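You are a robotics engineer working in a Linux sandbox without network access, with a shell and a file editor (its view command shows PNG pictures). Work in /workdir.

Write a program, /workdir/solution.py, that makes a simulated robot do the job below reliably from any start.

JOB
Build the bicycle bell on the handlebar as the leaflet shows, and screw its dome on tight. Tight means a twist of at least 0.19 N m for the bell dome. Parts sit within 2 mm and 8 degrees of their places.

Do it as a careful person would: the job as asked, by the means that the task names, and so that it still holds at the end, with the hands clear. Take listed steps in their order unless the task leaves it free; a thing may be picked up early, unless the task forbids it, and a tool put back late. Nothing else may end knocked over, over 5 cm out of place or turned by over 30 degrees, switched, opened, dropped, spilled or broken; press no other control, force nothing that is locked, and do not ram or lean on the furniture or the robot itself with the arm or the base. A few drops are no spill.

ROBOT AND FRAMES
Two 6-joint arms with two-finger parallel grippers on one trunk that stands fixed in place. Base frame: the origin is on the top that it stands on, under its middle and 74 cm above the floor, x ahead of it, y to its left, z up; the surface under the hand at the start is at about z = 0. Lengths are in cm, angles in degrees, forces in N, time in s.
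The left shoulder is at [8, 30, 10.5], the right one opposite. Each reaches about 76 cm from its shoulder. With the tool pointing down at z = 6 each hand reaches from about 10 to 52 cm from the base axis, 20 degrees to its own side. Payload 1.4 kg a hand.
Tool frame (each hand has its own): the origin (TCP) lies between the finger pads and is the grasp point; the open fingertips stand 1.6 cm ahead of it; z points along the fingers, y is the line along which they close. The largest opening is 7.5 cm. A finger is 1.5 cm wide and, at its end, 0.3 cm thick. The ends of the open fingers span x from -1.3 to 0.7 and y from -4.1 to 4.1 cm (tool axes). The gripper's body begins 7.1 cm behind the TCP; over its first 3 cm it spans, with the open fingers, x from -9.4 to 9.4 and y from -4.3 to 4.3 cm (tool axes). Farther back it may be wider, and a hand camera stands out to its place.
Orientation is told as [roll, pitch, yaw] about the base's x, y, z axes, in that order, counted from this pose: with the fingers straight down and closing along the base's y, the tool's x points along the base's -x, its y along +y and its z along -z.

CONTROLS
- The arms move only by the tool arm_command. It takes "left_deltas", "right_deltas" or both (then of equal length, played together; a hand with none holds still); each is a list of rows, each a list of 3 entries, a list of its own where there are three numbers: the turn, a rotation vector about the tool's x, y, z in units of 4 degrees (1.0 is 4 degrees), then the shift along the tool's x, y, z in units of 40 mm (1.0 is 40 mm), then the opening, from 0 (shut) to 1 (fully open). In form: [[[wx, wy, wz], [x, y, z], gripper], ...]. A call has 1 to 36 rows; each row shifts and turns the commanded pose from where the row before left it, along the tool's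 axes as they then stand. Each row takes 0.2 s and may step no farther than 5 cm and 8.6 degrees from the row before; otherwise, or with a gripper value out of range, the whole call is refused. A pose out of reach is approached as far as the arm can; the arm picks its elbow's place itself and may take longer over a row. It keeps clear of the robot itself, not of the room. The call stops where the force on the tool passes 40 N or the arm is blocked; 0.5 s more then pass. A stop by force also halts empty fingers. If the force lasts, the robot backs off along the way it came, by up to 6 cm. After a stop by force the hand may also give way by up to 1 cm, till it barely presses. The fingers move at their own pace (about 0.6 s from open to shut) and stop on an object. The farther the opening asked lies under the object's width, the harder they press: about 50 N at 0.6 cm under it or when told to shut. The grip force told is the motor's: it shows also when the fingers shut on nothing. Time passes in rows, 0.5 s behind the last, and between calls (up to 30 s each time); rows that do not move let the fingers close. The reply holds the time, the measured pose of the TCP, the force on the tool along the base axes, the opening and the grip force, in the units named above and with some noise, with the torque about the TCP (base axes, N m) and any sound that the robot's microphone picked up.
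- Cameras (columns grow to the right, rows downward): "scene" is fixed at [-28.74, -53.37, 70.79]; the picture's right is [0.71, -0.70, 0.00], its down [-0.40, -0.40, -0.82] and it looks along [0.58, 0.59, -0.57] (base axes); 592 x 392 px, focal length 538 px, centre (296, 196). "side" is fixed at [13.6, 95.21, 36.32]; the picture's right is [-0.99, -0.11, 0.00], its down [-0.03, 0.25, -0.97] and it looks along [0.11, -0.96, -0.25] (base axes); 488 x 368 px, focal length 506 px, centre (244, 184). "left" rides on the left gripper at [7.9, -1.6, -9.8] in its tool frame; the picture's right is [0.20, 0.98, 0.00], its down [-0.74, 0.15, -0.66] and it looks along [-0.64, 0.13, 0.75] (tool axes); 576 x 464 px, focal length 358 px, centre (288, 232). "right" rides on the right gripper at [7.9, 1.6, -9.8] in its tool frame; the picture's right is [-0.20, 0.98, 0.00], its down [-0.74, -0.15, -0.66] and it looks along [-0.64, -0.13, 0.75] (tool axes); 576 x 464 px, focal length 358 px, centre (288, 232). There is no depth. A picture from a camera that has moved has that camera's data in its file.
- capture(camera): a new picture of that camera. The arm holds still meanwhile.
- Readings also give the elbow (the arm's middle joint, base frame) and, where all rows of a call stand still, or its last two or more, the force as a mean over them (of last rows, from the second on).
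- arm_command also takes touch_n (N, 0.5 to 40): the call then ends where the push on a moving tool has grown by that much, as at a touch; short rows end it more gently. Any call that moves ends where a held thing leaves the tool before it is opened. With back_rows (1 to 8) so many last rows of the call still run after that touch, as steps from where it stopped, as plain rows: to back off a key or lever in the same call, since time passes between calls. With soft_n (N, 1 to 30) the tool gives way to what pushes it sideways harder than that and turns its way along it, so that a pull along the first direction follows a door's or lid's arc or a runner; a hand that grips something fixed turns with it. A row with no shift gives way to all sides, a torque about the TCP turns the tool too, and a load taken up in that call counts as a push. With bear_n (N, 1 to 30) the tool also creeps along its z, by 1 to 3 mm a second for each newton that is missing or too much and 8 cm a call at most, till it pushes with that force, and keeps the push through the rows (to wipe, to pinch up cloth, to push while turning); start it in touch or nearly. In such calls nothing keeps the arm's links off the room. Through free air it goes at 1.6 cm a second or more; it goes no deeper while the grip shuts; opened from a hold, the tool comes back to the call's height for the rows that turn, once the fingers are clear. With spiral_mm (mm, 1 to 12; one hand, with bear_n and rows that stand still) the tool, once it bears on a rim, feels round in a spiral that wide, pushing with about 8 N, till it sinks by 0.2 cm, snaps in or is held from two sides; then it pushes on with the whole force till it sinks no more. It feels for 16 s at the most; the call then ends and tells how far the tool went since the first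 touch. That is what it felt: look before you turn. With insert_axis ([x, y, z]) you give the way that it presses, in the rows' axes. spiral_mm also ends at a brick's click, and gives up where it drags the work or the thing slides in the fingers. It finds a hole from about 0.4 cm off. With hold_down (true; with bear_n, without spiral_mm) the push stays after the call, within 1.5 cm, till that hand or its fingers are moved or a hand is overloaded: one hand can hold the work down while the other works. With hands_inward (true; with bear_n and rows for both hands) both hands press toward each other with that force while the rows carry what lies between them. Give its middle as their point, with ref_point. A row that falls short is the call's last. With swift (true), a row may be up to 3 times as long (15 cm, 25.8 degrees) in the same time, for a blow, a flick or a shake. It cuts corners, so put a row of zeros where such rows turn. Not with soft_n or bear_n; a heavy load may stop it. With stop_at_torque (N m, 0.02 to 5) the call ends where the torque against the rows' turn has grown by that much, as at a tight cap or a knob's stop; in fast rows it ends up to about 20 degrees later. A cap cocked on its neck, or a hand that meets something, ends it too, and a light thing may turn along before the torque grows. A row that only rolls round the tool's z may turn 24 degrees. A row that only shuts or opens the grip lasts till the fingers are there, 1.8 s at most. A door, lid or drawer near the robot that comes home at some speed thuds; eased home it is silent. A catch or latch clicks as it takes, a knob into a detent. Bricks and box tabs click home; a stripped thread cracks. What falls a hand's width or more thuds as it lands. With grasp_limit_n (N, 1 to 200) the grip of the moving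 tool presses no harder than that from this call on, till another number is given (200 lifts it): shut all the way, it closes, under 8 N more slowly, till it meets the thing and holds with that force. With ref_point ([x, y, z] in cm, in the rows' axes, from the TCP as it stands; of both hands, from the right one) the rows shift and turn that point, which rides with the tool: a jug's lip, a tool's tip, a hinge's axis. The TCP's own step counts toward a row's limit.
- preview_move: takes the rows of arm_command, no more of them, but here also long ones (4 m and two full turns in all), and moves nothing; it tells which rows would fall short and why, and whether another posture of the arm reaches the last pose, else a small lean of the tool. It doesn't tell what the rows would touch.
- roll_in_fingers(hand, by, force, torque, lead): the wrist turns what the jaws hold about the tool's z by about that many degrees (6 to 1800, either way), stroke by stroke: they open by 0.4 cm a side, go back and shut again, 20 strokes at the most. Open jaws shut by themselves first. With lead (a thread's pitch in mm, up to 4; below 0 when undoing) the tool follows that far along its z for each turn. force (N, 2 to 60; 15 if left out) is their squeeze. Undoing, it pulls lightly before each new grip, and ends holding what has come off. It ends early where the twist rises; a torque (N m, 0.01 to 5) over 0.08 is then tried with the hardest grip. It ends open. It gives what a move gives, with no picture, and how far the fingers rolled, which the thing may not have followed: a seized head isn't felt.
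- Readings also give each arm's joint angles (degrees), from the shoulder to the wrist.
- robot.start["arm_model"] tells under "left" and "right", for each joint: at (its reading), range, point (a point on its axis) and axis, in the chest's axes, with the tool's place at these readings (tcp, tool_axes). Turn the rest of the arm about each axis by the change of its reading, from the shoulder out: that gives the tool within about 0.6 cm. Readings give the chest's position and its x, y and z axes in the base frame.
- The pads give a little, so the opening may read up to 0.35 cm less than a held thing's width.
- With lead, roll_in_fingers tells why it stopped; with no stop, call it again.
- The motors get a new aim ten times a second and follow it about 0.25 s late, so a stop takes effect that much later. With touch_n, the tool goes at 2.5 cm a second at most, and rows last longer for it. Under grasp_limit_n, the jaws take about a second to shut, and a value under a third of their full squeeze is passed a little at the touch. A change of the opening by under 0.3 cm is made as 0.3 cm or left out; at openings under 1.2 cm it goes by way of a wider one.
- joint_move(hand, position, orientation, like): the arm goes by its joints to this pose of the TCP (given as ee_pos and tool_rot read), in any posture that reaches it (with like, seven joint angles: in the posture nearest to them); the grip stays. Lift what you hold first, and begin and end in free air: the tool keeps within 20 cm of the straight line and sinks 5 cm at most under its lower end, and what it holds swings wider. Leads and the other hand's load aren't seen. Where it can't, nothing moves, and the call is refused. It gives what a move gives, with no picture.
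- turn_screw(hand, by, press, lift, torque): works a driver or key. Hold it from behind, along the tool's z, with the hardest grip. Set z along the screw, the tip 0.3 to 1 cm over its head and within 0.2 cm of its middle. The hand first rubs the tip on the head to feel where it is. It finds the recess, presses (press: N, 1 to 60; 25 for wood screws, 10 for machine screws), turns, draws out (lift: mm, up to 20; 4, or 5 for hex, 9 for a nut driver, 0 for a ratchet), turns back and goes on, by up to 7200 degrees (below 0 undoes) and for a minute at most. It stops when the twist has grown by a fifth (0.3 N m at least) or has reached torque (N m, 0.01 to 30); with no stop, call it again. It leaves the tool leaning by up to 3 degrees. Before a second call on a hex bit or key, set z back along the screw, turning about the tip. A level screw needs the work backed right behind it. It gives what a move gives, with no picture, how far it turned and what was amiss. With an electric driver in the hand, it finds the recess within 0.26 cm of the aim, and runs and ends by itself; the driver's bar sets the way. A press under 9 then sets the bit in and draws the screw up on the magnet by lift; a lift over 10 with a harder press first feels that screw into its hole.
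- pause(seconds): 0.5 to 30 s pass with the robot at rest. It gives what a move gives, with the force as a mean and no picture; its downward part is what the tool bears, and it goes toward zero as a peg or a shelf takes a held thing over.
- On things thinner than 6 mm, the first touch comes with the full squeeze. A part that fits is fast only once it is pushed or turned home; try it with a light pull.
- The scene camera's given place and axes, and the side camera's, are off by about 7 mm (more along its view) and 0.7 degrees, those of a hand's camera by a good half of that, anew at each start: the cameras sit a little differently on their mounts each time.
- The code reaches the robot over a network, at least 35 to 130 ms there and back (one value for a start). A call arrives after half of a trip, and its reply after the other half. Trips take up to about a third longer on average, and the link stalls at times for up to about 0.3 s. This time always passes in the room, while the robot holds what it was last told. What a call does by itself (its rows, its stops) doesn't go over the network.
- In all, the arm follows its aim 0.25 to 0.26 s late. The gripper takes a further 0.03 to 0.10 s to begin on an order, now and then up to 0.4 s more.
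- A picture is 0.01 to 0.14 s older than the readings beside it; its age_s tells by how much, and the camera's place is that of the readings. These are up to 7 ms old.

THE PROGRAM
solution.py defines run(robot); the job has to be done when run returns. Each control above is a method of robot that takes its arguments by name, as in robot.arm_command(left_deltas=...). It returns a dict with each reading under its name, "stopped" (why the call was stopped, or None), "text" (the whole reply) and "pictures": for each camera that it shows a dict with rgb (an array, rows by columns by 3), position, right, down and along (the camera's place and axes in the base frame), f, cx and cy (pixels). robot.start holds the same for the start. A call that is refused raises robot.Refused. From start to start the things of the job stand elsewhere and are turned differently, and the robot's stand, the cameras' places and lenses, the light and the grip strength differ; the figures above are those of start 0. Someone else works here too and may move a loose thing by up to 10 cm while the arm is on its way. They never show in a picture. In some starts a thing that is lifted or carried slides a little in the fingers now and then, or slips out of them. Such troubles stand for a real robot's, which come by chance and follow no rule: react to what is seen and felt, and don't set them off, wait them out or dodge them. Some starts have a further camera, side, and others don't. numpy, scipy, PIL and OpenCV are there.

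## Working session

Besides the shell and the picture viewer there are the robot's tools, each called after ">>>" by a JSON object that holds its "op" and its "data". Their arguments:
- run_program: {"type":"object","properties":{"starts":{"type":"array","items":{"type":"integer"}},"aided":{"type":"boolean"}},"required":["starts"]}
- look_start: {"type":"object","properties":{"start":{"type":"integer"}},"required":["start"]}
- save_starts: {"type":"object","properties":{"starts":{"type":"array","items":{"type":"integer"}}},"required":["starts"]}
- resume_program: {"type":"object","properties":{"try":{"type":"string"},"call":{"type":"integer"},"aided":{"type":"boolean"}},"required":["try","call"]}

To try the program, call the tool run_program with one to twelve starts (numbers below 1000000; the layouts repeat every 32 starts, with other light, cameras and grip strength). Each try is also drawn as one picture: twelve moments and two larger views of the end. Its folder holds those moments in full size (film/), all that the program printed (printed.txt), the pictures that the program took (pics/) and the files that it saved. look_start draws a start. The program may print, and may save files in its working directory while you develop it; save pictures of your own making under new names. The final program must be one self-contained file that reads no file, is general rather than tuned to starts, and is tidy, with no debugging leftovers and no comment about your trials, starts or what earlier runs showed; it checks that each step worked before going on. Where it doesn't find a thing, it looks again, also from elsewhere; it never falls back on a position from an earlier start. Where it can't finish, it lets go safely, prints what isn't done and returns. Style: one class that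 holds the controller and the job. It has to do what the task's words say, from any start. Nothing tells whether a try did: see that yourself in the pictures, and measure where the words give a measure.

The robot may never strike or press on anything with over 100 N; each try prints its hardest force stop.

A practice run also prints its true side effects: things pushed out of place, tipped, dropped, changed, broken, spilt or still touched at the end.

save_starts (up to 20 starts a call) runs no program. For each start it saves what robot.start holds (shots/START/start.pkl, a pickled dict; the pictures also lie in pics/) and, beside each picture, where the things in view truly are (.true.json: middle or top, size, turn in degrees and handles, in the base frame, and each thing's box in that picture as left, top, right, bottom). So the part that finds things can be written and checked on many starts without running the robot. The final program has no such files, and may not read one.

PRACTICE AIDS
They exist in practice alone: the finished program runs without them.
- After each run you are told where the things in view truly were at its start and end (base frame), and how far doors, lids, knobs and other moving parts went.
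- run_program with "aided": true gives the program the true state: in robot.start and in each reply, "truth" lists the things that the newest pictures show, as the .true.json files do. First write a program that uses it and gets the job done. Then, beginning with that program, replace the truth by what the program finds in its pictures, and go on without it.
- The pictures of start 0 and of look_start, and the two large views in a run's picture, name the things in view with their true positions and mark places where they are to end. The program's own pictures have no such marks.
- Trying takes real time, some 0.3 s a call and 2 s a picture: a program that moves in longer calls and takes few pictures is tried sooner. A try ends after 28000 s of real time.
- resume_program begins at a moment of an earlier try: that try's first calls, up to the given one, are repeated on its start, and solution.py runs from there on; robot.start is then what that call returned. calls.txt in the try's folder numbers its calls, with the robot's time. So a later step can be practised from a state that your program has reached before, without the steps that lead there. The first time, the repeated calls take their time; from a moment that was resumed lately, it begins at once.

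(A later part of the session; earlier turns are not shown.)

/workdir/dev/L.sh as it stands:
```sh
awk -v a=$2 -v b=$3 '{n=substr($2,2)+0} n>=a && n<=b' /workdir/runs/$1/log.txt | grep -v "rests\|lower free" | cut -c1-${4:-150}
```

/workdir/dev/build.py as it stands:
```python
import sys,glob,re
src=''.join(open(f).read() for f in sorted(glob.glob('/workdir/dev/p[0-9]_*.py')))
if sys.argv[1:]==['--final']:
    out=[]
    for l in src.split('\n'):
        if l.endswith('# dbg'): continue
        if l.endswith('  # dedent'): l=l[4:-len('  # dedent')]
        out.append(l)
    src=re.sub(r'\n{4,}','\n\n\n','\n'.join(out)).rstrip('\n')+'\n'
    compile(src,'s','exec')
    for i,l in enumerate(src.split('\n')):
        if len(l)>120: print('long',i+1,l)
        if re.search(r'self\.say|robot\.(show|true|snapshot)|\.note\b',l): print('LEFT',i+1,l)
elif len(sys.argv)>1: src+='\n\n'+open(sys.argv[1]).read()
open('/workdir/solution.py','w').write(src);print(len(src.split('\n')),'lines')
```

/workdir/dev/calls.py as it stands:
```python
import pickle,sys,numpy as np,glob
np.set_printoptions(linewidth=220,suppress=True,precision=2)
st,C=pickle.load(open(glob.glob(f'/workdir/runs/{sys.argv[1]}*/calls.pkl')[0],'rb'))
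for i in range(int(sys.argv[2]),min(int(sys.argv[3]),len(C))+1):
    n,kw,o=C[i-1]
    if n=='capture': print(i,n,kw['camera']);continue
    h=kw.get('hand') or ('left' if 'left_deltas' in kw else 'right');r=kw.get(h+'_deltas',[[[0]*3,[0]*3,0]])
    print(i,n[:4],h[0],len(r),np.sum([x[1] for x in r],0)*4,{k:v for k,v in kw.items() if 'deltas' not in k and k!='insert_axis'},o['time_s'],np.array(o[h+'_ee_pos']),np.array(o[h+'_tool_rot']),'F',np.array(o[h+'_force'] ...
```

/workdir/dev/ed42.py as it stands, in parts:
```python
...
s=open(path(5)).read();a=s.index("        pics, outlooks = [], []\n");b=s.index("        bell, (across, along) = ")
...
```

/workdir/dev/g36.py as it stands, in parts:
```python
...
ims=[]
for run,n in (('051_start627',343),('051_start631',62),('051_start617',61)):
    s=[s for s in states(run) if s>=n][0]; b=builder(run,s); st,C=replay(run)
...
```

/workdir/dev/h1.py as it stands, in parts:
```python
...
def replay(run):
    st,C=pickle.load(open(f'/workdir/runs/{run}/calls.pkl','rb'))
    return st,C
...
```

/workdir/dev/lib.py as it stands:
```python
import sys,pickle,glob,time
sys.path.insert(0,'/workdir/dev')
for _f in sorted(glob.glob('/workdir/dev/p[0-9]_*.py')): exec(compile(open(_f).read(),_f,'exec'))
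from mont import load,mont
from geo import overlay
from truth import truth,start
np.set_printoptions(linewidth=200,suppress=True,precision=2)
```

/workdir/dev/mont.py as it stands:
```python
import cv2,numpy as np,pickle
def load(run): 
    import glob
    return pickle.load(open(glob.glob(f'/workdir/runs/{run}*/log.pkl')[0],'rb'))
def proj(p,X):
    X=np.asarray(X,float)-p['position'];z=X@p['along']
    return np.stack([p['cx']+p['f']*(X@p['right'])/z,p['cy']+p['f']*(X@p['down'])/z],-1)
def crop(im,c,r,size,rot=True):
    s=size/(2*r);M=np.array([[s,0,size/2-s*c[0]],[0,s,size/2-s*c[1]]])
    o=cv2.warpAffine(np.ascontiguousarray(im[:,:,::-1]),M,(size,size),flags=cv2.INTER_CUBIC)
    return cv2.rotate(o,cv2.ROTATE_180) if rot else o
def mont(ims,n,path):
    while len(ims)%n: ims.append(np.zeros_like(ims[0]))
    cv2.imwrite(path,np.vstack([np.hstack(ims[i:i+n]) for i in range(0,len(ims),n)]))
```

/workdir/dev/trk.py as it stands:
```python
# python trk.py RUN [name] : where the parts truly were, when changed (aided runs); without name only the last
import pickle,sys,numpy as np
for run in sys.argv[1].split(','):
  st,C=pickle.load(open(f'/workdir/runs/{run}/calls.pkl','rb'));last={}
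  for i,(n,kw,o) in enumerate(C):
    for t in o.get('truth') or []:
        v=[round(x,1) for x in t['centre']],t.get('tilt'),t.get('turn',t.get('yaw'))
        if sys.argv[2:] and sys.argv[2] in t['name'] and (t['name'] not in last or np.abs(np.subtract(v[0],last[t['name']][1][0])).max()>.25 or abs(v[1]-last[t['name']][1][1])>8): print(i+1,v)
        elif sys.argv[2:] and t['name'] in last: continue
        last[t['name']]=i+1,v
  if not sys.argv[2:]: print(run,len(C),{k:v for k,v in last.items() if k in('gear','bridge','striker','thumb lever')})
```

```bash
cd /workdir/dev; rm -f ../runs/051_*/state*.pkl ../runs/052_*/state*.pkl; python build.py
```

```text
2049 lines
```

>>> {"op": "run_program", "data": {"starts": [640,647,649,653,656,659,660,661,663,664,666,669], "aided": true}}

```text
start 640: the program ran to its end; ended at 644 s after 410 calls; force stops 0; side effects: none; picture: runs/053_start640/film.png
truly, at the start (base frame, cm): thumb lever middle [39.3, -10.0, 0.7], turned 24.0 degrees; gear middle [24.2, 14.8, 2.0], turned -93.0 degrees; bridge middle [18.1, 7.6, 2.2], turned -93.0 degrees; striker middle [23.6, 0.9, 0.7], turned -114.0 degrees; bell dome middle [22.8, -19.9, 1.3], turned 95.0 degrees; bell leaflet middle [50.1, 27.8, 13.3], turned -89.0 degrees; bell parts board middle [21.0, 10.9, 1.1], turned -93.0 degrees
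truly, at the end (base frame, cm): thumb lever middle [28.1, -6.8, 7.9], turned -88.0 degrees; gear middle [30.5, -4.7, 7.6], turned -93.0 degrees; bridge middle [29.5, -5.5, 8.3], turned 43.0 degrees; striker middle [30.5, -6.0, 8.4], turned -89.0 degrees; bell dome middle [30.5, -6.0, 9.1], turned 161.0 degrees; bell parts board middle [21.0, 11.0, 1.1], turned -92.0 degrees; bell leaflet middle [50.1, 27.8, 13.3], turned -89.0 degrees
The bell is built; the twist on its dome was read as 0.39 N m.

start 647: the program ran to its end; ended at 697 s after 465 calls; force stops 0; side effects: none; picture: runs/053_start647/film.png
truly, at the start (base frame, cm): thumb lever middle [21.9, 23.9, 1.9], turned -26.0 degrees; gear middle [30.5, 21.7, 2.0], turned -93.0 degrees; bridge middle [24.3, 14.5, 2.2], turned -93.0 degrees; striker middle [26.9, -12.3, 0.7], turned 39.0 degrees; bell dome middle [30.9, -34.3, 1.3], turned -24.0 degrees; bell leaflet middle [58.5, 21.7, 13.3], turned -83.0 degrees; bell parts board middle [27.3, 17.8, 1.1], turned -93.0 degrees
truly, at the end (base frame, cm): thumb lever middle [28.1, -6.8, 7.9], turned -91.0 degrees; gear middle [30.5, -4.6, 7.6], turned 87.0 degrees; bridge middle [29.6, -5.5, 8.3], turned 43.0 degrees; striker middle [30.5, -6.0, 8.4], turned 90.0 degrees; bell dome middle [30.5, -6.0, 9.1], turned -144.0 degrees; bell parts board middle [27.2, 17.9, 1.1], turned -93.0 degrees; bell leaflet middle [58.5, 21.7, 13.3], turned -83.0 degrees
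The bell is built; the twist on its dome was read as 0.43 N m.

start 649: the program ran to its end; ended at 937 s after 553 calls; force stops 0; side effects: none; picture: runs/053_start649/film.png
truly, at the start (base frame, cm): thumb lever middle [37.1, -1.9, 0.7], turned -112.0 degrees; gear middle [20.8, 17.8, 2.0], turned -99.0 degrees; bridge middle [13.9, 11.3, 2.2], turned -99.0 degrees; striker middle [14.4, 24.2, 0.8], turned -88.0 degrees; bell dome middle [19.1, -0.8, 1.3], turned 41.0 degrees; bell leaflet middle [56.4, 11.0, 13.3], turned -74.0 degrees; bell parts board middle [17.3, 14.3, 1.1], turned -99.0 degrees
truly, at the end (base frame, cm): thumb lever middle [28.1, -11.8, 7.9], turned -90.0 degrees; gear middle [30.5, -9.7, 7.6], turned -78.0 degrees; bridge middle [29.6, -10.5, 8.3], turned -137.0 degrees; striker middle [30.5, -11.0, 8.4], turned 91.0 degrees; bell dome middle [30.5, -11.0, 9.1], turned -139.0 degrees; bell parts board middle [17.2, 14.4, 1.1], turned -99.0 degrees; bell leaflet middle [56.4, 11.0, 13.3], turned -74.0 degrees
The bell is built; the twist on its dome was read as 0.41 N m.

start 653: the program ran to its end; ended at 650 s after 435 calls; force stops 0; side effects: none; picture: runs/053_start653/film.png
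truly, at the start (base frame, cm): thumb lever middle [42.3, 39.3, 0.7], turned -11.0 degrees; gear middle [54.1, 25.3, 2.0], turned -160.0 degrees; bridge middle [45.0, 28.1, 2.2], turned -160.0 degrees; striker middle [46.4, 9.9, 0.7], turned 94.0 degrees; bell dome middle [7.2, 6.7, 1.3], turned -21.0 degrees; bell parts board middle [49.3, 26.7, 1.1], turned -160.0 degrees; bell leaflet middle [69.2, 7.3, 13.3], turned -139.0 degrees
truly, at the end (base frame, cm): thumb lever middle [29.2, 10.7, 7.9], turned -134.0 degrees; gear middle [32.4, 10.5, 7.6], turned 114.0 degrees; bridge middle [31.1, 10.6, 8.3], turned 178.0 degrees; striker middle [31.4, 9.5, 8.4], turned 45.0 degrees; bell dome middle [31.5, 9.5, 9.1], turned 41.0 degrees; bell parts board middle [49.2, 26.7, 1.1], turned -160.0 degrees
The bell is built; the twist on its dome was read as 0.41 N m.

start 656: the program ran to its end; ended at 843 s after 529 calls; force stops 0; side effects: none; picture: runs/053_start656/film.png
truly, at the start (base frame, cm): thumb lever middle [22.1, 0.7, 1.3], turned -109.0 degrees; gear middle [24.2, 13.6, 2.0], turned -110.0 degrees; bridge middle [16.1, 8.6, 2.2], turned -110.0 degrees; striker middle [35.2, 17.2, 0.7], turned 144.0 degrees; bell dome middle [25.5, -21.4, 1.3], turned 97.0 degrees; bell leaflet middle [53.3, 10.2, 13.3], turned -93.0 degrees; bell parts board middle [20.0, 10.9, 1.1], turned -110.0 degrees; blue plug middle [20.2, 65.0, 0.8], turned 0.0 degrees
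truly, at the end (base frame, cm): thumb lever middle [28.1, -16.8, 7.9], turned -90.0 degrees; gear middle [30.5, -14.7, 7.6], turned -90.0 degrees; bridge middle [29.5, -15.5, 8.3], turned 43.0 degrees; striker middle [30.5, -16.0, 8.4], turned 90.0 degrees; bell dome middle [30.5, -16.0, 9.1], turned 23.0 degrees; bell parts board middle [20.0, 10.9, 1.1], turned -110.0 degrees; blue plug middle [20.2, 65.0, 0.8], turned 0.0 degrees; white plug middle [11.2, 65.1, 0.6], turned 0.0 degrees; bell leaflet middle [53.3, 10.2, 13.3], turned -93.0 degrees
The bell is built; the twist on its dome was read as 0.44 N m.

start 659: the program ran to its end; ended at 858 s after 502 calls; force stops 0; side effects: none; picture: runs/053_start659/film.png
truly, at the start (base frame, cm): thumb lever middle [24.1, 9.4, 0.7], turned 164.0 degrees; gear middle [51.9, 28.7, 2.0], turned -137.0 degrees; bridge middle [42.5, 27.8, 2.2], turned -137.0 degrees; striker middle [51.4, 38.9, 0.7], turned -47.0 degrees; bell dome middle [9.4, 12.5, 1.3], turned -99.0 degrees; bell parts board middle [47.0, 28.2, 1.1], turned -137.0 degrees; bell leaflet middle [70.1, 6.3, 13.3], turned -141.0 degrees
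truly, at the end (base frame, cm): thumb lever middle [29.2, 10.7, 7.9], turned -133.0 degrees; bell dome middle [31.5, 9.5, 9.1], turned -2.0 degrees; bell parts board middle [47.0, 28.2, 1.1], turned -137.0 degrees
 365.1 #224 TROUBLE the fingers missed the striker
The bell is built; the twist on its dome was read as 0.43 N m.

start 660: the program ran to its end; ended at 775 s after 465 calls; force stops 1, the hardest at 40 N; side effects: none; picture: runs/053_start660/film.png
truly, at the start (base frame, cm): thumb lever middle [36.3, 1.2, 0.7], turned 76.0 degrees; gear middle [27.9, 19.7, 2.0], turned -117.0 degrees; bridge middle [19.3, 15.6, 2.2], turned -117.0 degrees; striker middle [25.6, -0.1, 0.6], turned -121.0 degrees; bell dome middle [37.9, -35.1, 1.3], turned -120.0 degrees; bell leaflet middle [54.0, 25.8, 13.3], turned -96.0 degrees; bell parts board middle [23.4, 17.5, 1.1], turned -117.0 degrees
truly, at the end (base frame, cm): thumb lever middle [28.1, -6.8, 7.9], turned -89.0 degrees; gear middle [30.5, -4.7, 7.6], turned -132.0 degrees; bridge middle [29.6, -5.5, 8.3], turned -137.0 degrees; striker middle [30.5, -6.0, 8.4], turned 89.0 degrees; bell dome middle [30.5, -6.0, 9.1], turned -99.0 degrees; bell parts board middle [23.4, 17.5, 1.1], turned -117.0 degrees; bell leaflet middle [54.0, 25.8, 13.3], turned -96.0 degrees
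   [111 arm_command] STOP stopped in row 1 (left hand): the force on the tool passed its limit at 40 N (the readings are from after the stop); the commanded pose is now the measured one []
The bell is built; the twist on its dome was read as 0.45 N m.

start 661: the program ran to its end; ended at 674 s after 467 calls; force stops 0; side effects: none; picture: runs/053_start661/film.png
truly, at the start (base frame, cm): thumb lever middle [20.2, 11.8, 0.7], turned 32.0 degrees; gear middle [31.7, 27.5, 2.0], turned -90.0 degrees; bridge middle [25.9, 20.0, 2.2], turned -90.0 degrees; striker middle [18.0, 24.2, 0.7], turned 128.0 degrees; bell dome middle [27.1, -7.4, 1.3], turned 93.0 degrees; bell parts board middle [28.7, 23.5, 1.1], turned -90.0 degrees; bell leaflet middle [49.9, 12.6, 13.3], turned -86.0 degrees
truly, at the end (base frame, cm): thumb lever middle [28.1, -1.8, 7.9], turned -89.0 degrees; gear middle [30.5, 0.3, 7.6], turned 77.0 degrees; bridge middle [29.5, -0.5, 8.3], turned -137.0 degrees; striker middle [30.5, -1.0, 8.4], turned -91.0 degrees; bell dome middle [30.5, -1.0, 9.1], turned 69.0 degrees; bell parts board middle [28.7, 23.5, 1.1], turned -90.0 degrees; bell leaflet middle [49.9, 12.6, 13.3], turned -86.0 degrees
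The bell is built; the twist on its dome was read as 0.39 N m.

start 663: the program ran to its end; ended at 961 s after 570 calls; force stops 0; side effects: none; picture: runs/053_start663/film.png
truly, at the start (base frame, cm): thumb lever middle [34.0, -2.7, 1.1], turned 29.0 degrees; gear middle [21.5, 10.3, 2.0], turned -85.0 degrees; bridge middle [16.4, 2.2, 2.2], turned -85.0 degrees; striker middle [38.4, -12.2, 0.7], turned 52.0 degrees; bell dome middle [34.3, -31.5, 1.3], turned 85.0 degrees; bell leaflet middle [54.3, 10.0, 13.3], turned -92.0 degrees; bell parts board middle [18.9, 6.0, 1.1], turned -85.0 degrees; blue plug middle [20.2, 65.0, 0.8], turned 0.0 degrees
truly, at the end (base frame, cm): thumb lever middle [28.1, -16.8, 7.9], turned -89.0 degrees; gear middle [30.5, -14.7, 7.6], turned 10.0 degrees; bridge middle [29.5, -15.5, 8.3], turned 42.0 degrees; striker middle [30.5, -16.0, 8.4], turned -89.0 degrees; bell dome middle [30.5, -16.0, 9.1], turned -149.0 degrees; bell parts board middle [18.8, 5.8, 1.1], turned -85.0 degrees; blue plug middle [20.2, 65.0, 0.8], turned 0.0 degrees; white plug middle [11.2, 65.1, 0.6], turned 0.0 degrees; bell leaflet middle [54.3, 10.0, 13.3], turned -92.0 degrees
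   [103 arm_command] STOP stopped in row 13 (right hand): the held thing left the tool; the commanded pose is now the measured one []
 220.8 #103 TROUBLE the lever has slipped out of the fingers
   [135 arm_command] STOP stopped in row 6 (right hand): the held thing left the tool; the commanded pose is now the measured one []
 337.5 #135 TROUBLE the lever has slipped out of the fingers
The bell is built; the twist on its dome was read as 0.40 N m.

start 664: the program ran to its end; ended at 602 s after 375 calls; force stops 0; side effects: none; picture: runs/053_start664/film.png
truly, at the start (base frame, cm): thumb lever middle [20.1, -6.0, 0.7], turned -113.0 degrees; gear middle [18.4, 15.0, 2.0], turned -100.0 degrees; bridge middle [11.4, 8.7, 2.2], turned -100.0 degrees; striker middle [29.3, -3.1, 0.7], turned -91.0 degrees; bell dome middle [15.8, -15.9, 1.3], turned 31.0 degrees; bell leaflet middle [48.0, 7.8, 13.3], turned -102.0 degrees; bell parts board middle [14.8, 11.6, 1.1], turned -100.0 degrees
truly, at the end (base frame, cm): thumb lever middle [23.1, -6.7, 7.9], turned -90.0 degrees; gear middle [25.5, -4.6, 7.6], turned 97.0 degrees; bridge middle [24.5, -5.5, 8.3], turned -137.0 degrees; striker middle [25.4, -6.0, 8.4], turned -89.0 degrees; bell dome middle [25.5, -6.0, 9.1], turned 61.0 degrees; bell parts board middle [14.7, 11.7, 1.1], turned -100.0 degrees; bell leaflet middle [48.0, 7.8, 13.3], turned -102.0 degrees; blue plug middle [15.2, 75.0, 0.8], turned 0.0 degrees
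The bell is built; the twist on its dome was read as 0.40 N m.

start 666: the program ran to its end; ended at 923 s after 600 calls; force stops 0; side effects: none; picture: runs/053_start666/film.png
truly, at the start (base frame, cm): thumb lever middle [26.2, 18.3, 0.7], turned -70.0 degrees; gear middle [24.0, 12.1, 2.0], turned -98.0 degrees; bridge middle [17.2, 5.4, 2.2], turned -98.0 degrees; striker middle [20.5, -14.2, 0.7], turned -58.0 degrees; bell dome middle [20.8, -35.1, 1.3], turned -75.0 degrees; bell leaflet middle [51.7, 11.5, 13.3], turned -86.0 degrees; bell parts board middle [20.5, 8.5, 1.1], turned -98.0 degrees; blue plug middle [20.2, 65.0, 0.8], turned 0.0 degrees
truly, at the end (base frame, cm): thumb lever middle [28.1, -16.8, 7.9], turned -91.0 degrees; bridge middle [29.6, -15.5, 8.3], turned 43.0 degrees; striker middle [30.4, -16.0, 8.4], turned -90.0 degrees; bell dome middle [30.5, -16.0, 9.1], turned 140.0 degrees; bell parts board middle [20.5, 8.5, 1.1], turned -98.0 degrees; blue plug middle [20.2, 65.0, 0.8], turned 0.0 degrees; bell leaflet middle [51.7, 11.5, 13.3], turned -86.0 degrees; white plug middle [11.2, 65.1, 0.6], turned 0.0 degrees
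   [226 arm_command] STOP stopped in row 18 (right hand): the held thing left the tool; the commanded pose is now the measured one []
 343.6 #226 TROUBLE the bridge has slipped out of the fingers
   [256 arm_command] STOP stopped in row 17 (right hand): the held thing left the tool; the commanded pose is now the measured one []
 393.0 #256 TROUBLE the bridge has slipped out of the fingers
The bell is built; the twist on its dome was read as 0.45 N m.

start 669: the program ran to its end; ended at 576 s after 377 calls; force stops 0; side effects: none; picture: runs/053_start669/film.png
truly, at the start (base frame, cm): thumb lever middle [26.3, -28.4, 0.7], turned -100.0 degrees; gear middle [32.0, 13.1, 2.0], turned -114.0 degrees; bridge middle [23.6, 8.7, 2.2], turned -114.0 degrees; striker middle [25.7, 19.2, 1.9], turned 107.0 degrees; bell dome middle [24.1, -18.4, 1.3], turned -13.0 degrees; bell parts board middle [27.6, 10.7, 1.1], turned -114.0 degrees; bell leaflet middle [54.5, -0.5, 13.3], turned -83.0 degrees
truly, at the end (base frame, cm): thumb lever middle [28.1, -16.8, 7.9], turned -90.0 degrees; gear middle [30.5, -14.7, 7.6], turned 129.0 degrees; bridge middle [29.5, -15.5, 8.3], turned 43.0 degrees; striker middle [30.5, -16.0, 8.4], turned 90.0 degrees; bell dome middle [30.5, -16.0, 9.1], turned -21.0 degrees; bell parts board middle [27.6, 10.7, 1.1], turned -114.0 degrees
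The bell is built; the twist on its dome was read as 0.46 N m.
```

```bash
cd /workdir/dev; sh L.sh 053_start660 95 120 190 | grep -v "rests"; python calls.py 053_start660 104 115 | cut -c1-210; python trk.py 053_start659,053_start666
```

```text
 181.9 #102 lower bears [-0.    0.06  0.11  0.04  0.1   0.02] 0.31 5.2
 182.7 #103 touch [ 0.    0.   -0.63] 0.02 drift [-0.04 -0.01  0.26  0.13  0.17  0.08]
 184.1 #105 close gear [0.72 0.72] 1.0 [ 0.03 -0.02  0.66  0.03  0.1   0.  ]
 184.1 #105 true TRUE dz -0.00 free 0.14 tilt 0
 189.3 #111 grip 1.73 36.2
 189.3 #111 off [ 0.   -0.11 -0.   -0.05 -0.    0.05]
 195.4 #115 anchor bell 0.69 0.79 [ 0.22  0.36 -0.31 -0.19 -0.15 -0.03]
 195.4 #115 hold gear [0.7  0.71] [0.07 0.12 0.18 0.08 0.01 0.  ] TRUE dz -0.05 free 0.16 tilt 4
 195.4 #115 line up 3.3 [ 0.08  0.19 -0.09 -0.08 -0.22  0.08]
 196.9 #117 anchor bell 0.69 0.78 [ 0.05 -0.11 -0.12 -0.1  -0.04  0.01]
 196.9 #117 hold gear [0.72 0.74] [ 0.02  0.19  0.03  0.01 -0.    0.  ] TRUE dz -0.07 free 0.07 tilt 4
 196.9 #117 line up 3.3 [ 0.12 -0.11 -0.05 -0.19  0.    0.01]
104 arm_ l 4 [ 0.22 -0.05 -1.9 ] {} 184.1 [27.97 19.9   4.7 ] [-0.5 11.6 73. ] F [ 0.5  0.  -0.4] T [0.01 0.   0.  ] 2.83 0.0 
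105 capture left
106 arm_ l 1 [ 0.   -0.08  0.21] {} 185.2 [28.1  19.8   4.68] [-1.1 11.5 73.3] F [ 0.2 -0.5  0.5] T [ 0.03  0.03 -0.03] 2.83 0.1 
107 arm_ l 1 [-0.05  0.04  0.21] {} 186.0 [28.08 19.9   4.52] [-1.1 11.5 73.5] F [0.3 0.4 0.5] T [0.01 0.02 0.01] 2.83 0.2 
108 arm_ l 1 [-0.01  0.02  0.22] {} 186.8 [28.09 19.82  4.36] [-1.3 11.5 73.3] F [-0.3 -1.  -0.2] T [ 0.02  0.02 -0.01] 2.83 0.1 
109 arm_ l 1 [-0.04  0.03  0.22] {} 187.6 [28.1  19.81  4.24] [-1.5 11.5 73.2] F [0.  0.3 1.4] T [-0.04 -0.01  0.  ] 2.83 0.1 
110 arm_ l 1 [-0.05  0.04  0.21] {} 188.4 [27.99 19.84  3.94] [-1.2 11.3 73.3] F [-0.3  0.2  0.3] T [-0.02 -0.04 -0.03] 2.83 0.0 
111 arm_ l 1 [0 0 0] {'grasp_limit_n': 200} 189.3 [27.94 19.82  3.95] [-1.  11.6 73.3] F [-0.2  1.   0.5] T [0.01 0.   0.02] 1.73 36.2 stopped in row 1 (left hand): the force on the tool passed its limit at 40 
112 arm_ l 6 [ 0.32 -0.07 -3.48] {} 191.2 [28.04 20.    7.11] [-0.7 11.6 73.5] F [ 0.1 -1.3 -0.8] T [ 0.01 -0.03 -0.01] 1.73 36.5 
113 arm_ l 13 [ 22.25 -11.62  -1.72] {} 194.4 [30.55 -3.63 13.77] [-0.1 11.9 61.6] F [ 1.2 -0.4 -0.2] T [0.02 0.02 0.  ] 1.73 36.6 
114 arm_ l 2 [-0.04 -0.27  0.67] {} 195.4 [30.71 -3.74 12.99] [ 0.9 11.6 61.9] F [-1.6  1.   0.3] T [-0.01  0.   -0.01] 1.73 37.0 
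115 capture left
053_start659 502 {'thumb lever': (502, ([29.2, 10.7, 7.9], 6, -133.0)), 'gear': (502, ([32.4, 10.5, 7.6], 2, 133.0)), 'bridge': (502, ([31.1, 10.6, 8.3], 3, 178.0)), 'striker': (502, ([31.5, 9.6, 8.4], 0, -135.0))}
053_start666 600 {'thumb lever': (600, ([28.1, -16.8, 7.9], 5, -91.0)), 'gear': (600, ([30.5, -14.7, 7.6], 1, 16.0)), 'bridge': (600, ([29.6, -15.5, 8.3], 177, 43.0)), 'striker': (600, ([30.4, -16.0, 8.4], 0, -90.0))}
```

```bash
cd /workdir/dev; sh L.sh 053_start663 28 175 190 | grep -v "rests\|anchor\|lower\|touch\|#.* off" | head -60; echo; sh L.sh 053_start659 200 250 190 | grep -v "rests\|anchor\|inspect\|lower" | head -30
```

```text
  63.7 #28 spotted lever 0.62 0.72 [87.85 27.5  36.88 32.9  -1.94  1.57]
  63.7 #28 spotted lever 0.63 0.8 [86.28 25.54 25.65 33.95 -3.    0.88]
  63.7 #28 spotted lever 0.61 0.89 [88.22 23.79 21.79 33.71 -2.36  1.15]
  63.7 #28 spotted lever 0.64 0.9 [87.49 25.55 26.24 33.47 -2.37  1.13]
  63.7 #28 spotted lever 0.68 0.85 [88.03 25.15 22.31 33.36 -2.5   1.1 ]
  63.7 #28 spotted gear 0.75 1.0 [ 0.16  0.26 -1.7  22.07 10.25  1.76]
  63.7 #28 spotted bridge 0.92 1.0 [-0.91  0.13 94.63 16.9   2.23  2.09]
  63.7 #28 spotted striker 0.66 0.5 [   1.4     2.42 -126.11   38.24  -12.07    0.02]
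  63.7 #28 spotted striker 0.66 0.56 [  -1.05    0.15 -130.29   38.6   -12.12    0.06]
  63.7 #28 spotted striker 0.8 0.51 [ -0.79   1.71  49.76  38.73 -12.17  -0.06]
  63.7 #28 spotted dome 0.62 0.39 [ -2.75  -2.55   0.74  34.62 -31.72  -0.4 ]
  63.7 #28 == advance lever
  63.7 #28 plan lever left stop 0 total 5.58 efforts 0.46 0.46 pick [ -9.9   -5.42 -59.04  36.06  -1.58   2.94] put [ -9.9   -5.42 -59.04  36.06  -1.58   2.94] w 0.59
 105.1 #31 hover lever [ 0.64  0.68 -2.33  1.61 -1.38 -0.02  0.08  0.11] 1.0 [-1.17  0.64 -0.7   0.05  0.06  0.11]
 121.9 #45 close lever [0.57 0.6 ] 0.91 [-0.13  0.19 -0.26  0.06 -0.07  0.  ]
 121.9 #45 true TRUE dz 0.13 free 0.19 tilt 90
 127.1 #50 grip 0.47 56.3
 128.7 #52 hold lever [0.63 0.63] [ 0.2   0.89  0.06 -0.06 -0.04 -0.  ] TRUE dz 0.05 free 0.12 tilt 91
 128.7 #52 meeting 1.92 0.44 [36.08 12.57  3.84] (array([ 0. , -0.7, -0.7]), array([ 0.1,  0.7, -0.7])) (array([ 0.2,  0.8, -0.6]), array([ 0.9, -0.4, -0.2])) 0.89
 139.4 #54 hold lever [0.62 0.63] [ 0.09 -1.65  0.23 -0.01 -0.02 -0.  ] TRUE dz 0.18 free 0.01 tilt 52
 139.4 #54 tight route [4.21 4.21 4.21 1.19 2.32 2.11 4.21 4.21 4.21 1.19 2.32 2.11]
 139.4 #54 bent 2 0.5 72
 159.2 #59 partner 0.6 0.98 [-0.13  0.62 -0.43 -0.37  0.19  0.27]
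 161.8 #62 partner 0.59 0.95 [ 0.6  -0.37 -0.97 -0.09  0.01  0.05]
 166.3 #67 grip 0.73 55.9
 182.1 #72 hold lever [0.72 0.73] [-0.12  0.26  1.04 -0.01 -0.06 -0.  ] TRUE dz -0.19 free 0.13 tilt 0
 189.4 #80 release 0.9 [0.3 0.3 0.3 0.3 0.3]
 191.0 #81 == advance lever
 191.0 #81 plan lever right stop 1 total 0.71 efforts 0.24 0.47 pick [ -0.    -0.   -15.08  19.07  -8.57   1.98] put [  0.    -0.   -77.71  28.77 -16.49   9.28] w 0.89
 196.0 #83 hover lever [ 0.79  0.8  -0.44 -0.03 -0.16 -0.01  0.    0.01] 0.95 [-0.55 -0.09  1.   -0.29  0.21  0.09]
 211.1 #96 close lever [0.83 0.83] 0.87 [-0.   -0.08  0.8  -0.05  0.02  0.  ]
 211.1 #96 true TRUE dz 0.01 free -0.01 tilt 0
 216.0 #101 grip 0.73 55.7
 220.8 #103 TROUBLE the lever has slipped out of the fingers
 221.8 #105 inspect lever 0.01 0.76 [ 1.3  -0.55 78.72 -0.   -0.01  0.91] 0.01
 221.8 #105 astray lever 0.04 0.98 [  7.01  -4.57 -92.77  -0.43   3.49   0.66]
 243.1 #107 inspect lever 0.0 1.0 [ 0.8  -0.11 75.45 -0.   -0.01  0.71] 0.0
 243.1 #107 astray lever 0.05 1.0 [  -3.53 -127.97 -125.36    0.31    1.86    1.53]
 261.2 #109 inspect lever 0.01 1.0 [ 0.17  0.02 65.24 -0.    0.    1.12] 0.01
 261.2 #109 astray lever 0.04 1.0 [ 23.16  96.99 130.09   0.65   2.28   0.91]
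 278.6 #111 inspect lever 0.01 0.67 [-0.46 -0.27 43.15 -0.    0.   -0.1 ] 0.01
 278.6 #111 astray lever 0.04 1.0 [ 35.91  96.15 120.42   0.54   2.46   1.44]
 297.4 #113 inspect lever 0.01 0.96 [  0.66  -2.81 -38.22  -0.01   0.     1.13] 0.01
 297.4 #113 spotted lever 0.77 1.0 [ -33.9  -104.72  103.26   21.66  -10.52    0.63]
 297.4 #113 == advance lever
 297.4 #113 plan lever right stop 0 total 5.45 efforts 0.33 0.33 pick [ 5.59  2.69 51.25 19.29 -9.61  2.79] put [ 5.59  2.69 51.25 19.29 -9.61  2.79] w 0.59
 314.3 #115 hover lever [ 0.82  0.84  0.79  0.09  0.26 -0.04 -0.04  0.11] 1.0 [ 0.7   0.37 -0.26 -0.11 -0.03  0.14]
 329.7 #128 close lever [0.76 0.77] 0.95 [ 0.13  0.1  -0.13  0.03  0.07  0.  ]
 329.7 #128 true TRUE dz -0.19 free 0.21 tilt 90
 335.5 #134 grip 0.47 55.9
 337.5 #135 TROUBLE the lever has slipped out of the fingers
 342.7 #139 spotted lever 0.72 1.0 [ -40.42 -162.15   -5.6    19.19  -13.35    0.89]
 342.7 #139 == advance lever
 342.7 #139 plan lever right stop 0 total 5.23 efforts 0.11 0.11 pick [  1.23   1.77 -24.13  16.86 -12.31   2.01] put [  1.23   1.77 -24.13  16.86 -12.31   2.01] w 1.68
 358.2 #141 hover lever [ 0.75  0.76 -0.26  0.72 -0.02 -0.04  0.03  0.08] 1.0 [ 0.16  1.08 -0.25 -0.   -0.1   0.08]
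 373.0 #156 close lever [0.66 0.67] 1.0 [ 0.03  0.33 -0.25  0.01 -0.1   0.  ]
 373.0 #156 true TRUE dz -0.40 free 0.12 tilt 167
 378.3 #162 grip 1.59 42.5
 379.9 #164 hold lever [0.52 0.53] [ 0.08 -0.03  2.58 -0.12 -0.18 -0.01] TRUE dz -0.29 free 0.27 tilt 167
 379.9 #164 meeting 3.53 0.39 [35.93  0.55 13.96] (array([-0.1,  1. , -0.2]), array([-1. , -0.2, -0.2])) (array([ 0.2, -1. ,  0. ]), array([-0.5, -0.1, -0.9])) 0.89

 319.9 #201 hold bridge [0.9  0.92] [ 0.04 -0.47 -0.08  0.   -0.   -0.  ] TRUE dz 0.00 free -0.05 tilt 2
 319.9 #201 home? [ 0.26  0.45 -0.11 -0.01 -0.06  0.04]
 321.6 #202 release 0.0 [0.07 0.07 0.07 0.07 0.07]
 323.5 #203 == check bridge
 323.5 #204 == check lever
 323.5 #205 == advance striker
 323.5 #205 plan striker left stop 0 total 5.27 efforts 0.15 0.15 pick [-0.93 -6.63 87.87 49.81 39.31  2.68] put [-0.93 -6.63 87.87 49.81 39.31  2.68] w 0.78
 343.0 #208 hover striker [ 0.36  0.35  4.03  0.82  1.01  0.01 -0.05 -0.04] 1.0 [ 0.64  0.66  0.43 -0.17  0.13  0.04]
 356.4 #216 touch [ 0.   -1.5  -0.96] -0.24 drift [-0.01  0.   -0.16 -0.15  0.12 -0.04]
 360.1 #219 close striker [0.42 0.5 ] 0.87 [ 0.69  5.45  1.67 -0.   -0.04 -0.  ]
 360.1 #219 true TRUE dz -0.00 free -0.01 tilt 180
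 365.1 #224 grip 0.0 41.1
 365.1 #224 TROUBLE the fingers missed the striker
 374.8 #228 spotted striker 0.41 1.0 [ 68.45 164.18   0.65  50.26  39.71   1.79]
 374.8 #228 == check bridge
 380.5 #231 == check lever
 380.5 #232 == advance striker
 380.5 #232 plan striker left stop 0 total 5.29 efforts 0.17 0.17 pick [  0.    -0.   -90.26  50.48  39.52   2.64] put [  0.    -0.   -90.26  50.48  39.52   2.64] w 0.78
 395.7 #234 hover striker [ 0.44  0.46 -0.12 -0.29 -0.04 -0.02  0.05  0.14] 1.0 [ 0.17 -0.2  -0.02  0.02  0.15  0.25]
 415.6 #247 touch [ 1.   -2.   -1.04] 0.13 drift [-0.01  0.02 -0.03 -0.04  0.05 -0.07]
 419.4 #250 close striker [0.44 0.43] 0.92 [ 0.2   0.   -0.94  0.04 -0.03  0.  ]
 419.4 #250 true TRUE dz -0.02 free 0.32 tilt 180
```

```bash
cd /workdir/dev; python trk.py 053_start666 bridge | head -30; grep "close bridge\|hover bridge" ../runs/053_start666/log.txt | cut -c1-60; cat crops.py; python - <<'E'
from h1 import *
st,C=replay('053_start666'); print([x for x in st['truth'] if 'bridge' in x['name']]); print([x for x in C[-1][2]['truth'] if 'bridge' in x['name']])
E
```

```text
1 ([17.2, 5.4, 2.2], 0, -98.0)
225 ([17.2, 5.5, 5.2], 1, -98.0)
226 ([24.0, -6.8, 0.5], 90, 66.0)
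254 ([23.6, -6.8, 3.5], 90, 65.0)
256 ([13.5, -9.6, 0.8], 118, 120.0)
257 ([12.9, -10.0, 0.5], 90, 117.0)
287 ([13.2, -9.8, 3.6], 90, 117.0)
289 ([38.5, -7.8, 10.0], 109, 31.0)
303 ([14.3, -5.6, 3.7], 179, -122.0)
305 ([14.4, -5.8, 1.0], 178, -122.0)
306 ([14.5, -5.8, 0.7], 178, -122.0)
311 ([14.6, -5.8, 0.2], 180, -121.0)
332 ([14.6, -5.9, 3.4], 180, -121.0)
333 ([29.2, -15.3, 12.1], 179, 43.0)
334 ([29.2, -15.4, 10.6], 179, 43.0)
336 ([29.3, -15.5, 9.5], 179, 43.0)
337 ([29.5, -15.5, 9.1], 179, 43.0)
349 ([29.4, -15.5, 8.8], 179, 42.0)
351 ([29.6, -15.5, 8.4], 179, 42.0)
 317.0 #203 hover bridge [ 0.92  0.94  1.    2.4  -0.42  0. 
 330.2 #216 close bridge [0.86 0.87] 1.0 [ 0.02  0.09  0.23 
 360.4 #234 hover bridge [ 0.69  0.74  2.48 -0.83 -0.74  0.0
 372.5 #246 close bridge [0.66 0.69] 1.0 [-0.12 -0.26  0.05 
 417.8 #269 hover bridge [ 0.68  0.81 -2.77  0.45 -0.8  -0.0
 428.9 #280 close bridge [0.65 0.71] 1.0 [-0.24  0.36  0.34 
 495.7 #315 hover bridge [ 0.89  0.91 -1.28 -1.23 -0.15 -0.0
 506.0 #325 close bridge [0.9  0.91] 1.0 [-0.08 -0.04 -0.05 
# python crops.py RUN:call[,call..] ... : enlarged crops round the fingertips
import sys,pickle,numpy as np,cv2
from mont import mont
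ims=[]
for a in sys.argv[1:]:
    run,ns=a.split(':');st,C=pickle.load(open(f'/workdir/runs/{run}/calls.pkl','rb'))
    off=int(open(f'/workdir/runs/{run}/calls.txt').read().strip().split('\n')[-1].split()[0])-len(C)
    for n in map(int,ns.split(',')):
        _,kw,o=C[n-1-off];h=kw['camera'];rgb=o['pictures'][h]['rgb'];cx=288;cy=200
        im=((rgb/255.)**.7*255).astype(np.uint8)[cy-110:cy+90,cx-100:cx+100][::-1,::-1,::-1]
        im=cv2.resize(im,(450,450),interpolation=cv2.INTER_CUBIC);cv2.putText(im,f'{run[-2:]} #{n}',(3,14),0,.5,(0,255,255));ims.append(im)
ims+=[0*ims[0]]*(-len(ims)%4)
cv2.imwrite('/tmp/a.png',np.vstack([np.hstack(ims[i:i+4]) for i in range(0,len(ims),4)]))
[{'name': 'bridge', 'centre': [17.2, 5.4, 2.2], 'size': [3.5, 0.9, 0.5], 'yaw': -98.0, 'tilt': 0, 'foot_top_z': [2.0, 2.5]}]
[{'name': 'bridge', 'centre': [29.6, -15.5, 8.3], 'size': [3.5, 0.9, 0.5], 'yaw': 43.0, 'tilt': 177, 'foot_top_z': [8.0, 8.6]}]
```

```bash
cd /workdir/dev; python crops.py 053_start666:216,246,280,325; cp /tmp/a.png /tmp/a1.png; python - <<'E'
import pickle,numpy as np,cv2,glob
# best look at the leaflet
im=cv2.imread('/workdir/start0/pics/000_left.png'); print(im.shape)
from h1 import *
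st,C=replay('053_start666')
caps=[(i+1,c) for i,c in enumerate(C) if c[0]=='capture'][:14]
a=cv2.imread('/tmp/a1.png')
ims=[]
for n,c in caps:
    h=c[1]['camera'];ims.append((n,c[2]['pictures'][h]['rgb']))
pick=[ims[0][1],ims[6][1],st['pictures']['left']['rgb']]
row=np.hstack([cv2.resize(p[::-1,::-1,::-1].copy(),(600,483)) for p in pick])
cv2.imwrite('/tmp/a.png',np.vstack([a,row]))
E
```

```text
(464, 576, 3)
```

View /tmp/a.png

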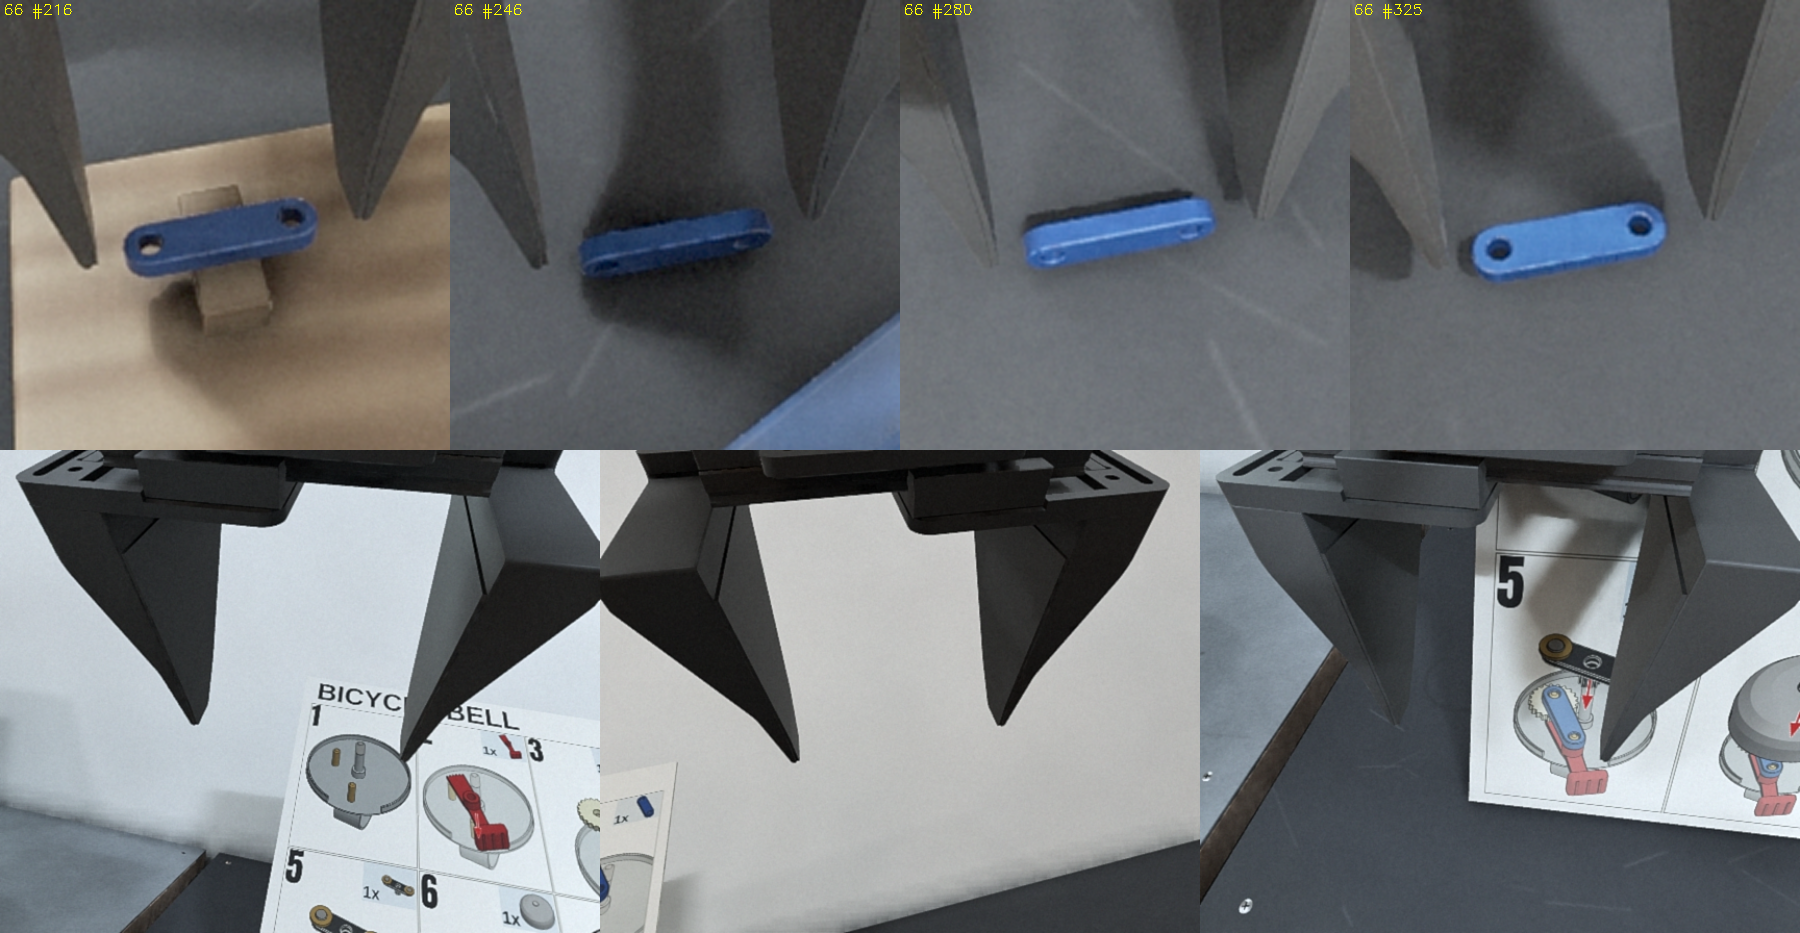

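```bash
cd /workdir/dev; python - <<'E'
from h1 import *
import cv2
ims=[]
for run,n in (('053_start666',216),('051_start627',249),('053_start666',325),('051_start627',239),('053_start666',315),('053_start666',335)):
    st,C=replay(run)
    while C[n-1][0]!='capture': n+=1
    _,kw,o=C[n-1];h=kw['camera'];rgb=o['pictures'][h]['rgb']
    f=rgb.astype(float); m=(f[...,2]>1.5*f[...,0]+10)&(f[...,2]>50); m[:, :180]=0; m[:,400:]=0; m[:100]=0; m[330:]=0
    k,lab,stats,cen=cv2.connectedComponentsWithStats(m.astype(np.uint8)); j=1+np.argmin([np.hypot(*(c-(288,190)))+1000*(s[4]<300 or s[4]>4000) for c,s in zip(cen[1:],stats[1:])]); cx,cy=cen[j].astype(int)
    c=rgb[cy-28:cy+28,cx-52:cx+52][::-1,::-1,::-1].astype(float); c=(255*(c/np.percentile(c,99.5)).clip(0,1)**.8).astype(np.uint8)
    im=cv2.resize(c,None,fx=8,fy=8,interpolation=cv2.INTER_CUBIC); t=[x['tilt'] for x in o['truth'] if x['name']=='bridge']
    cv2.putText(im,f'{run[-3:]} #{n} tilt {t}',(5,20),0,.7,(0,255,255),2); ims.append(im)
cv2.imwrite('/tmp/a.png',np.vstack([np.hstack(ims[i:i+2]) for i in range(0,6,2)]))
E
```

```text
(no output)
```

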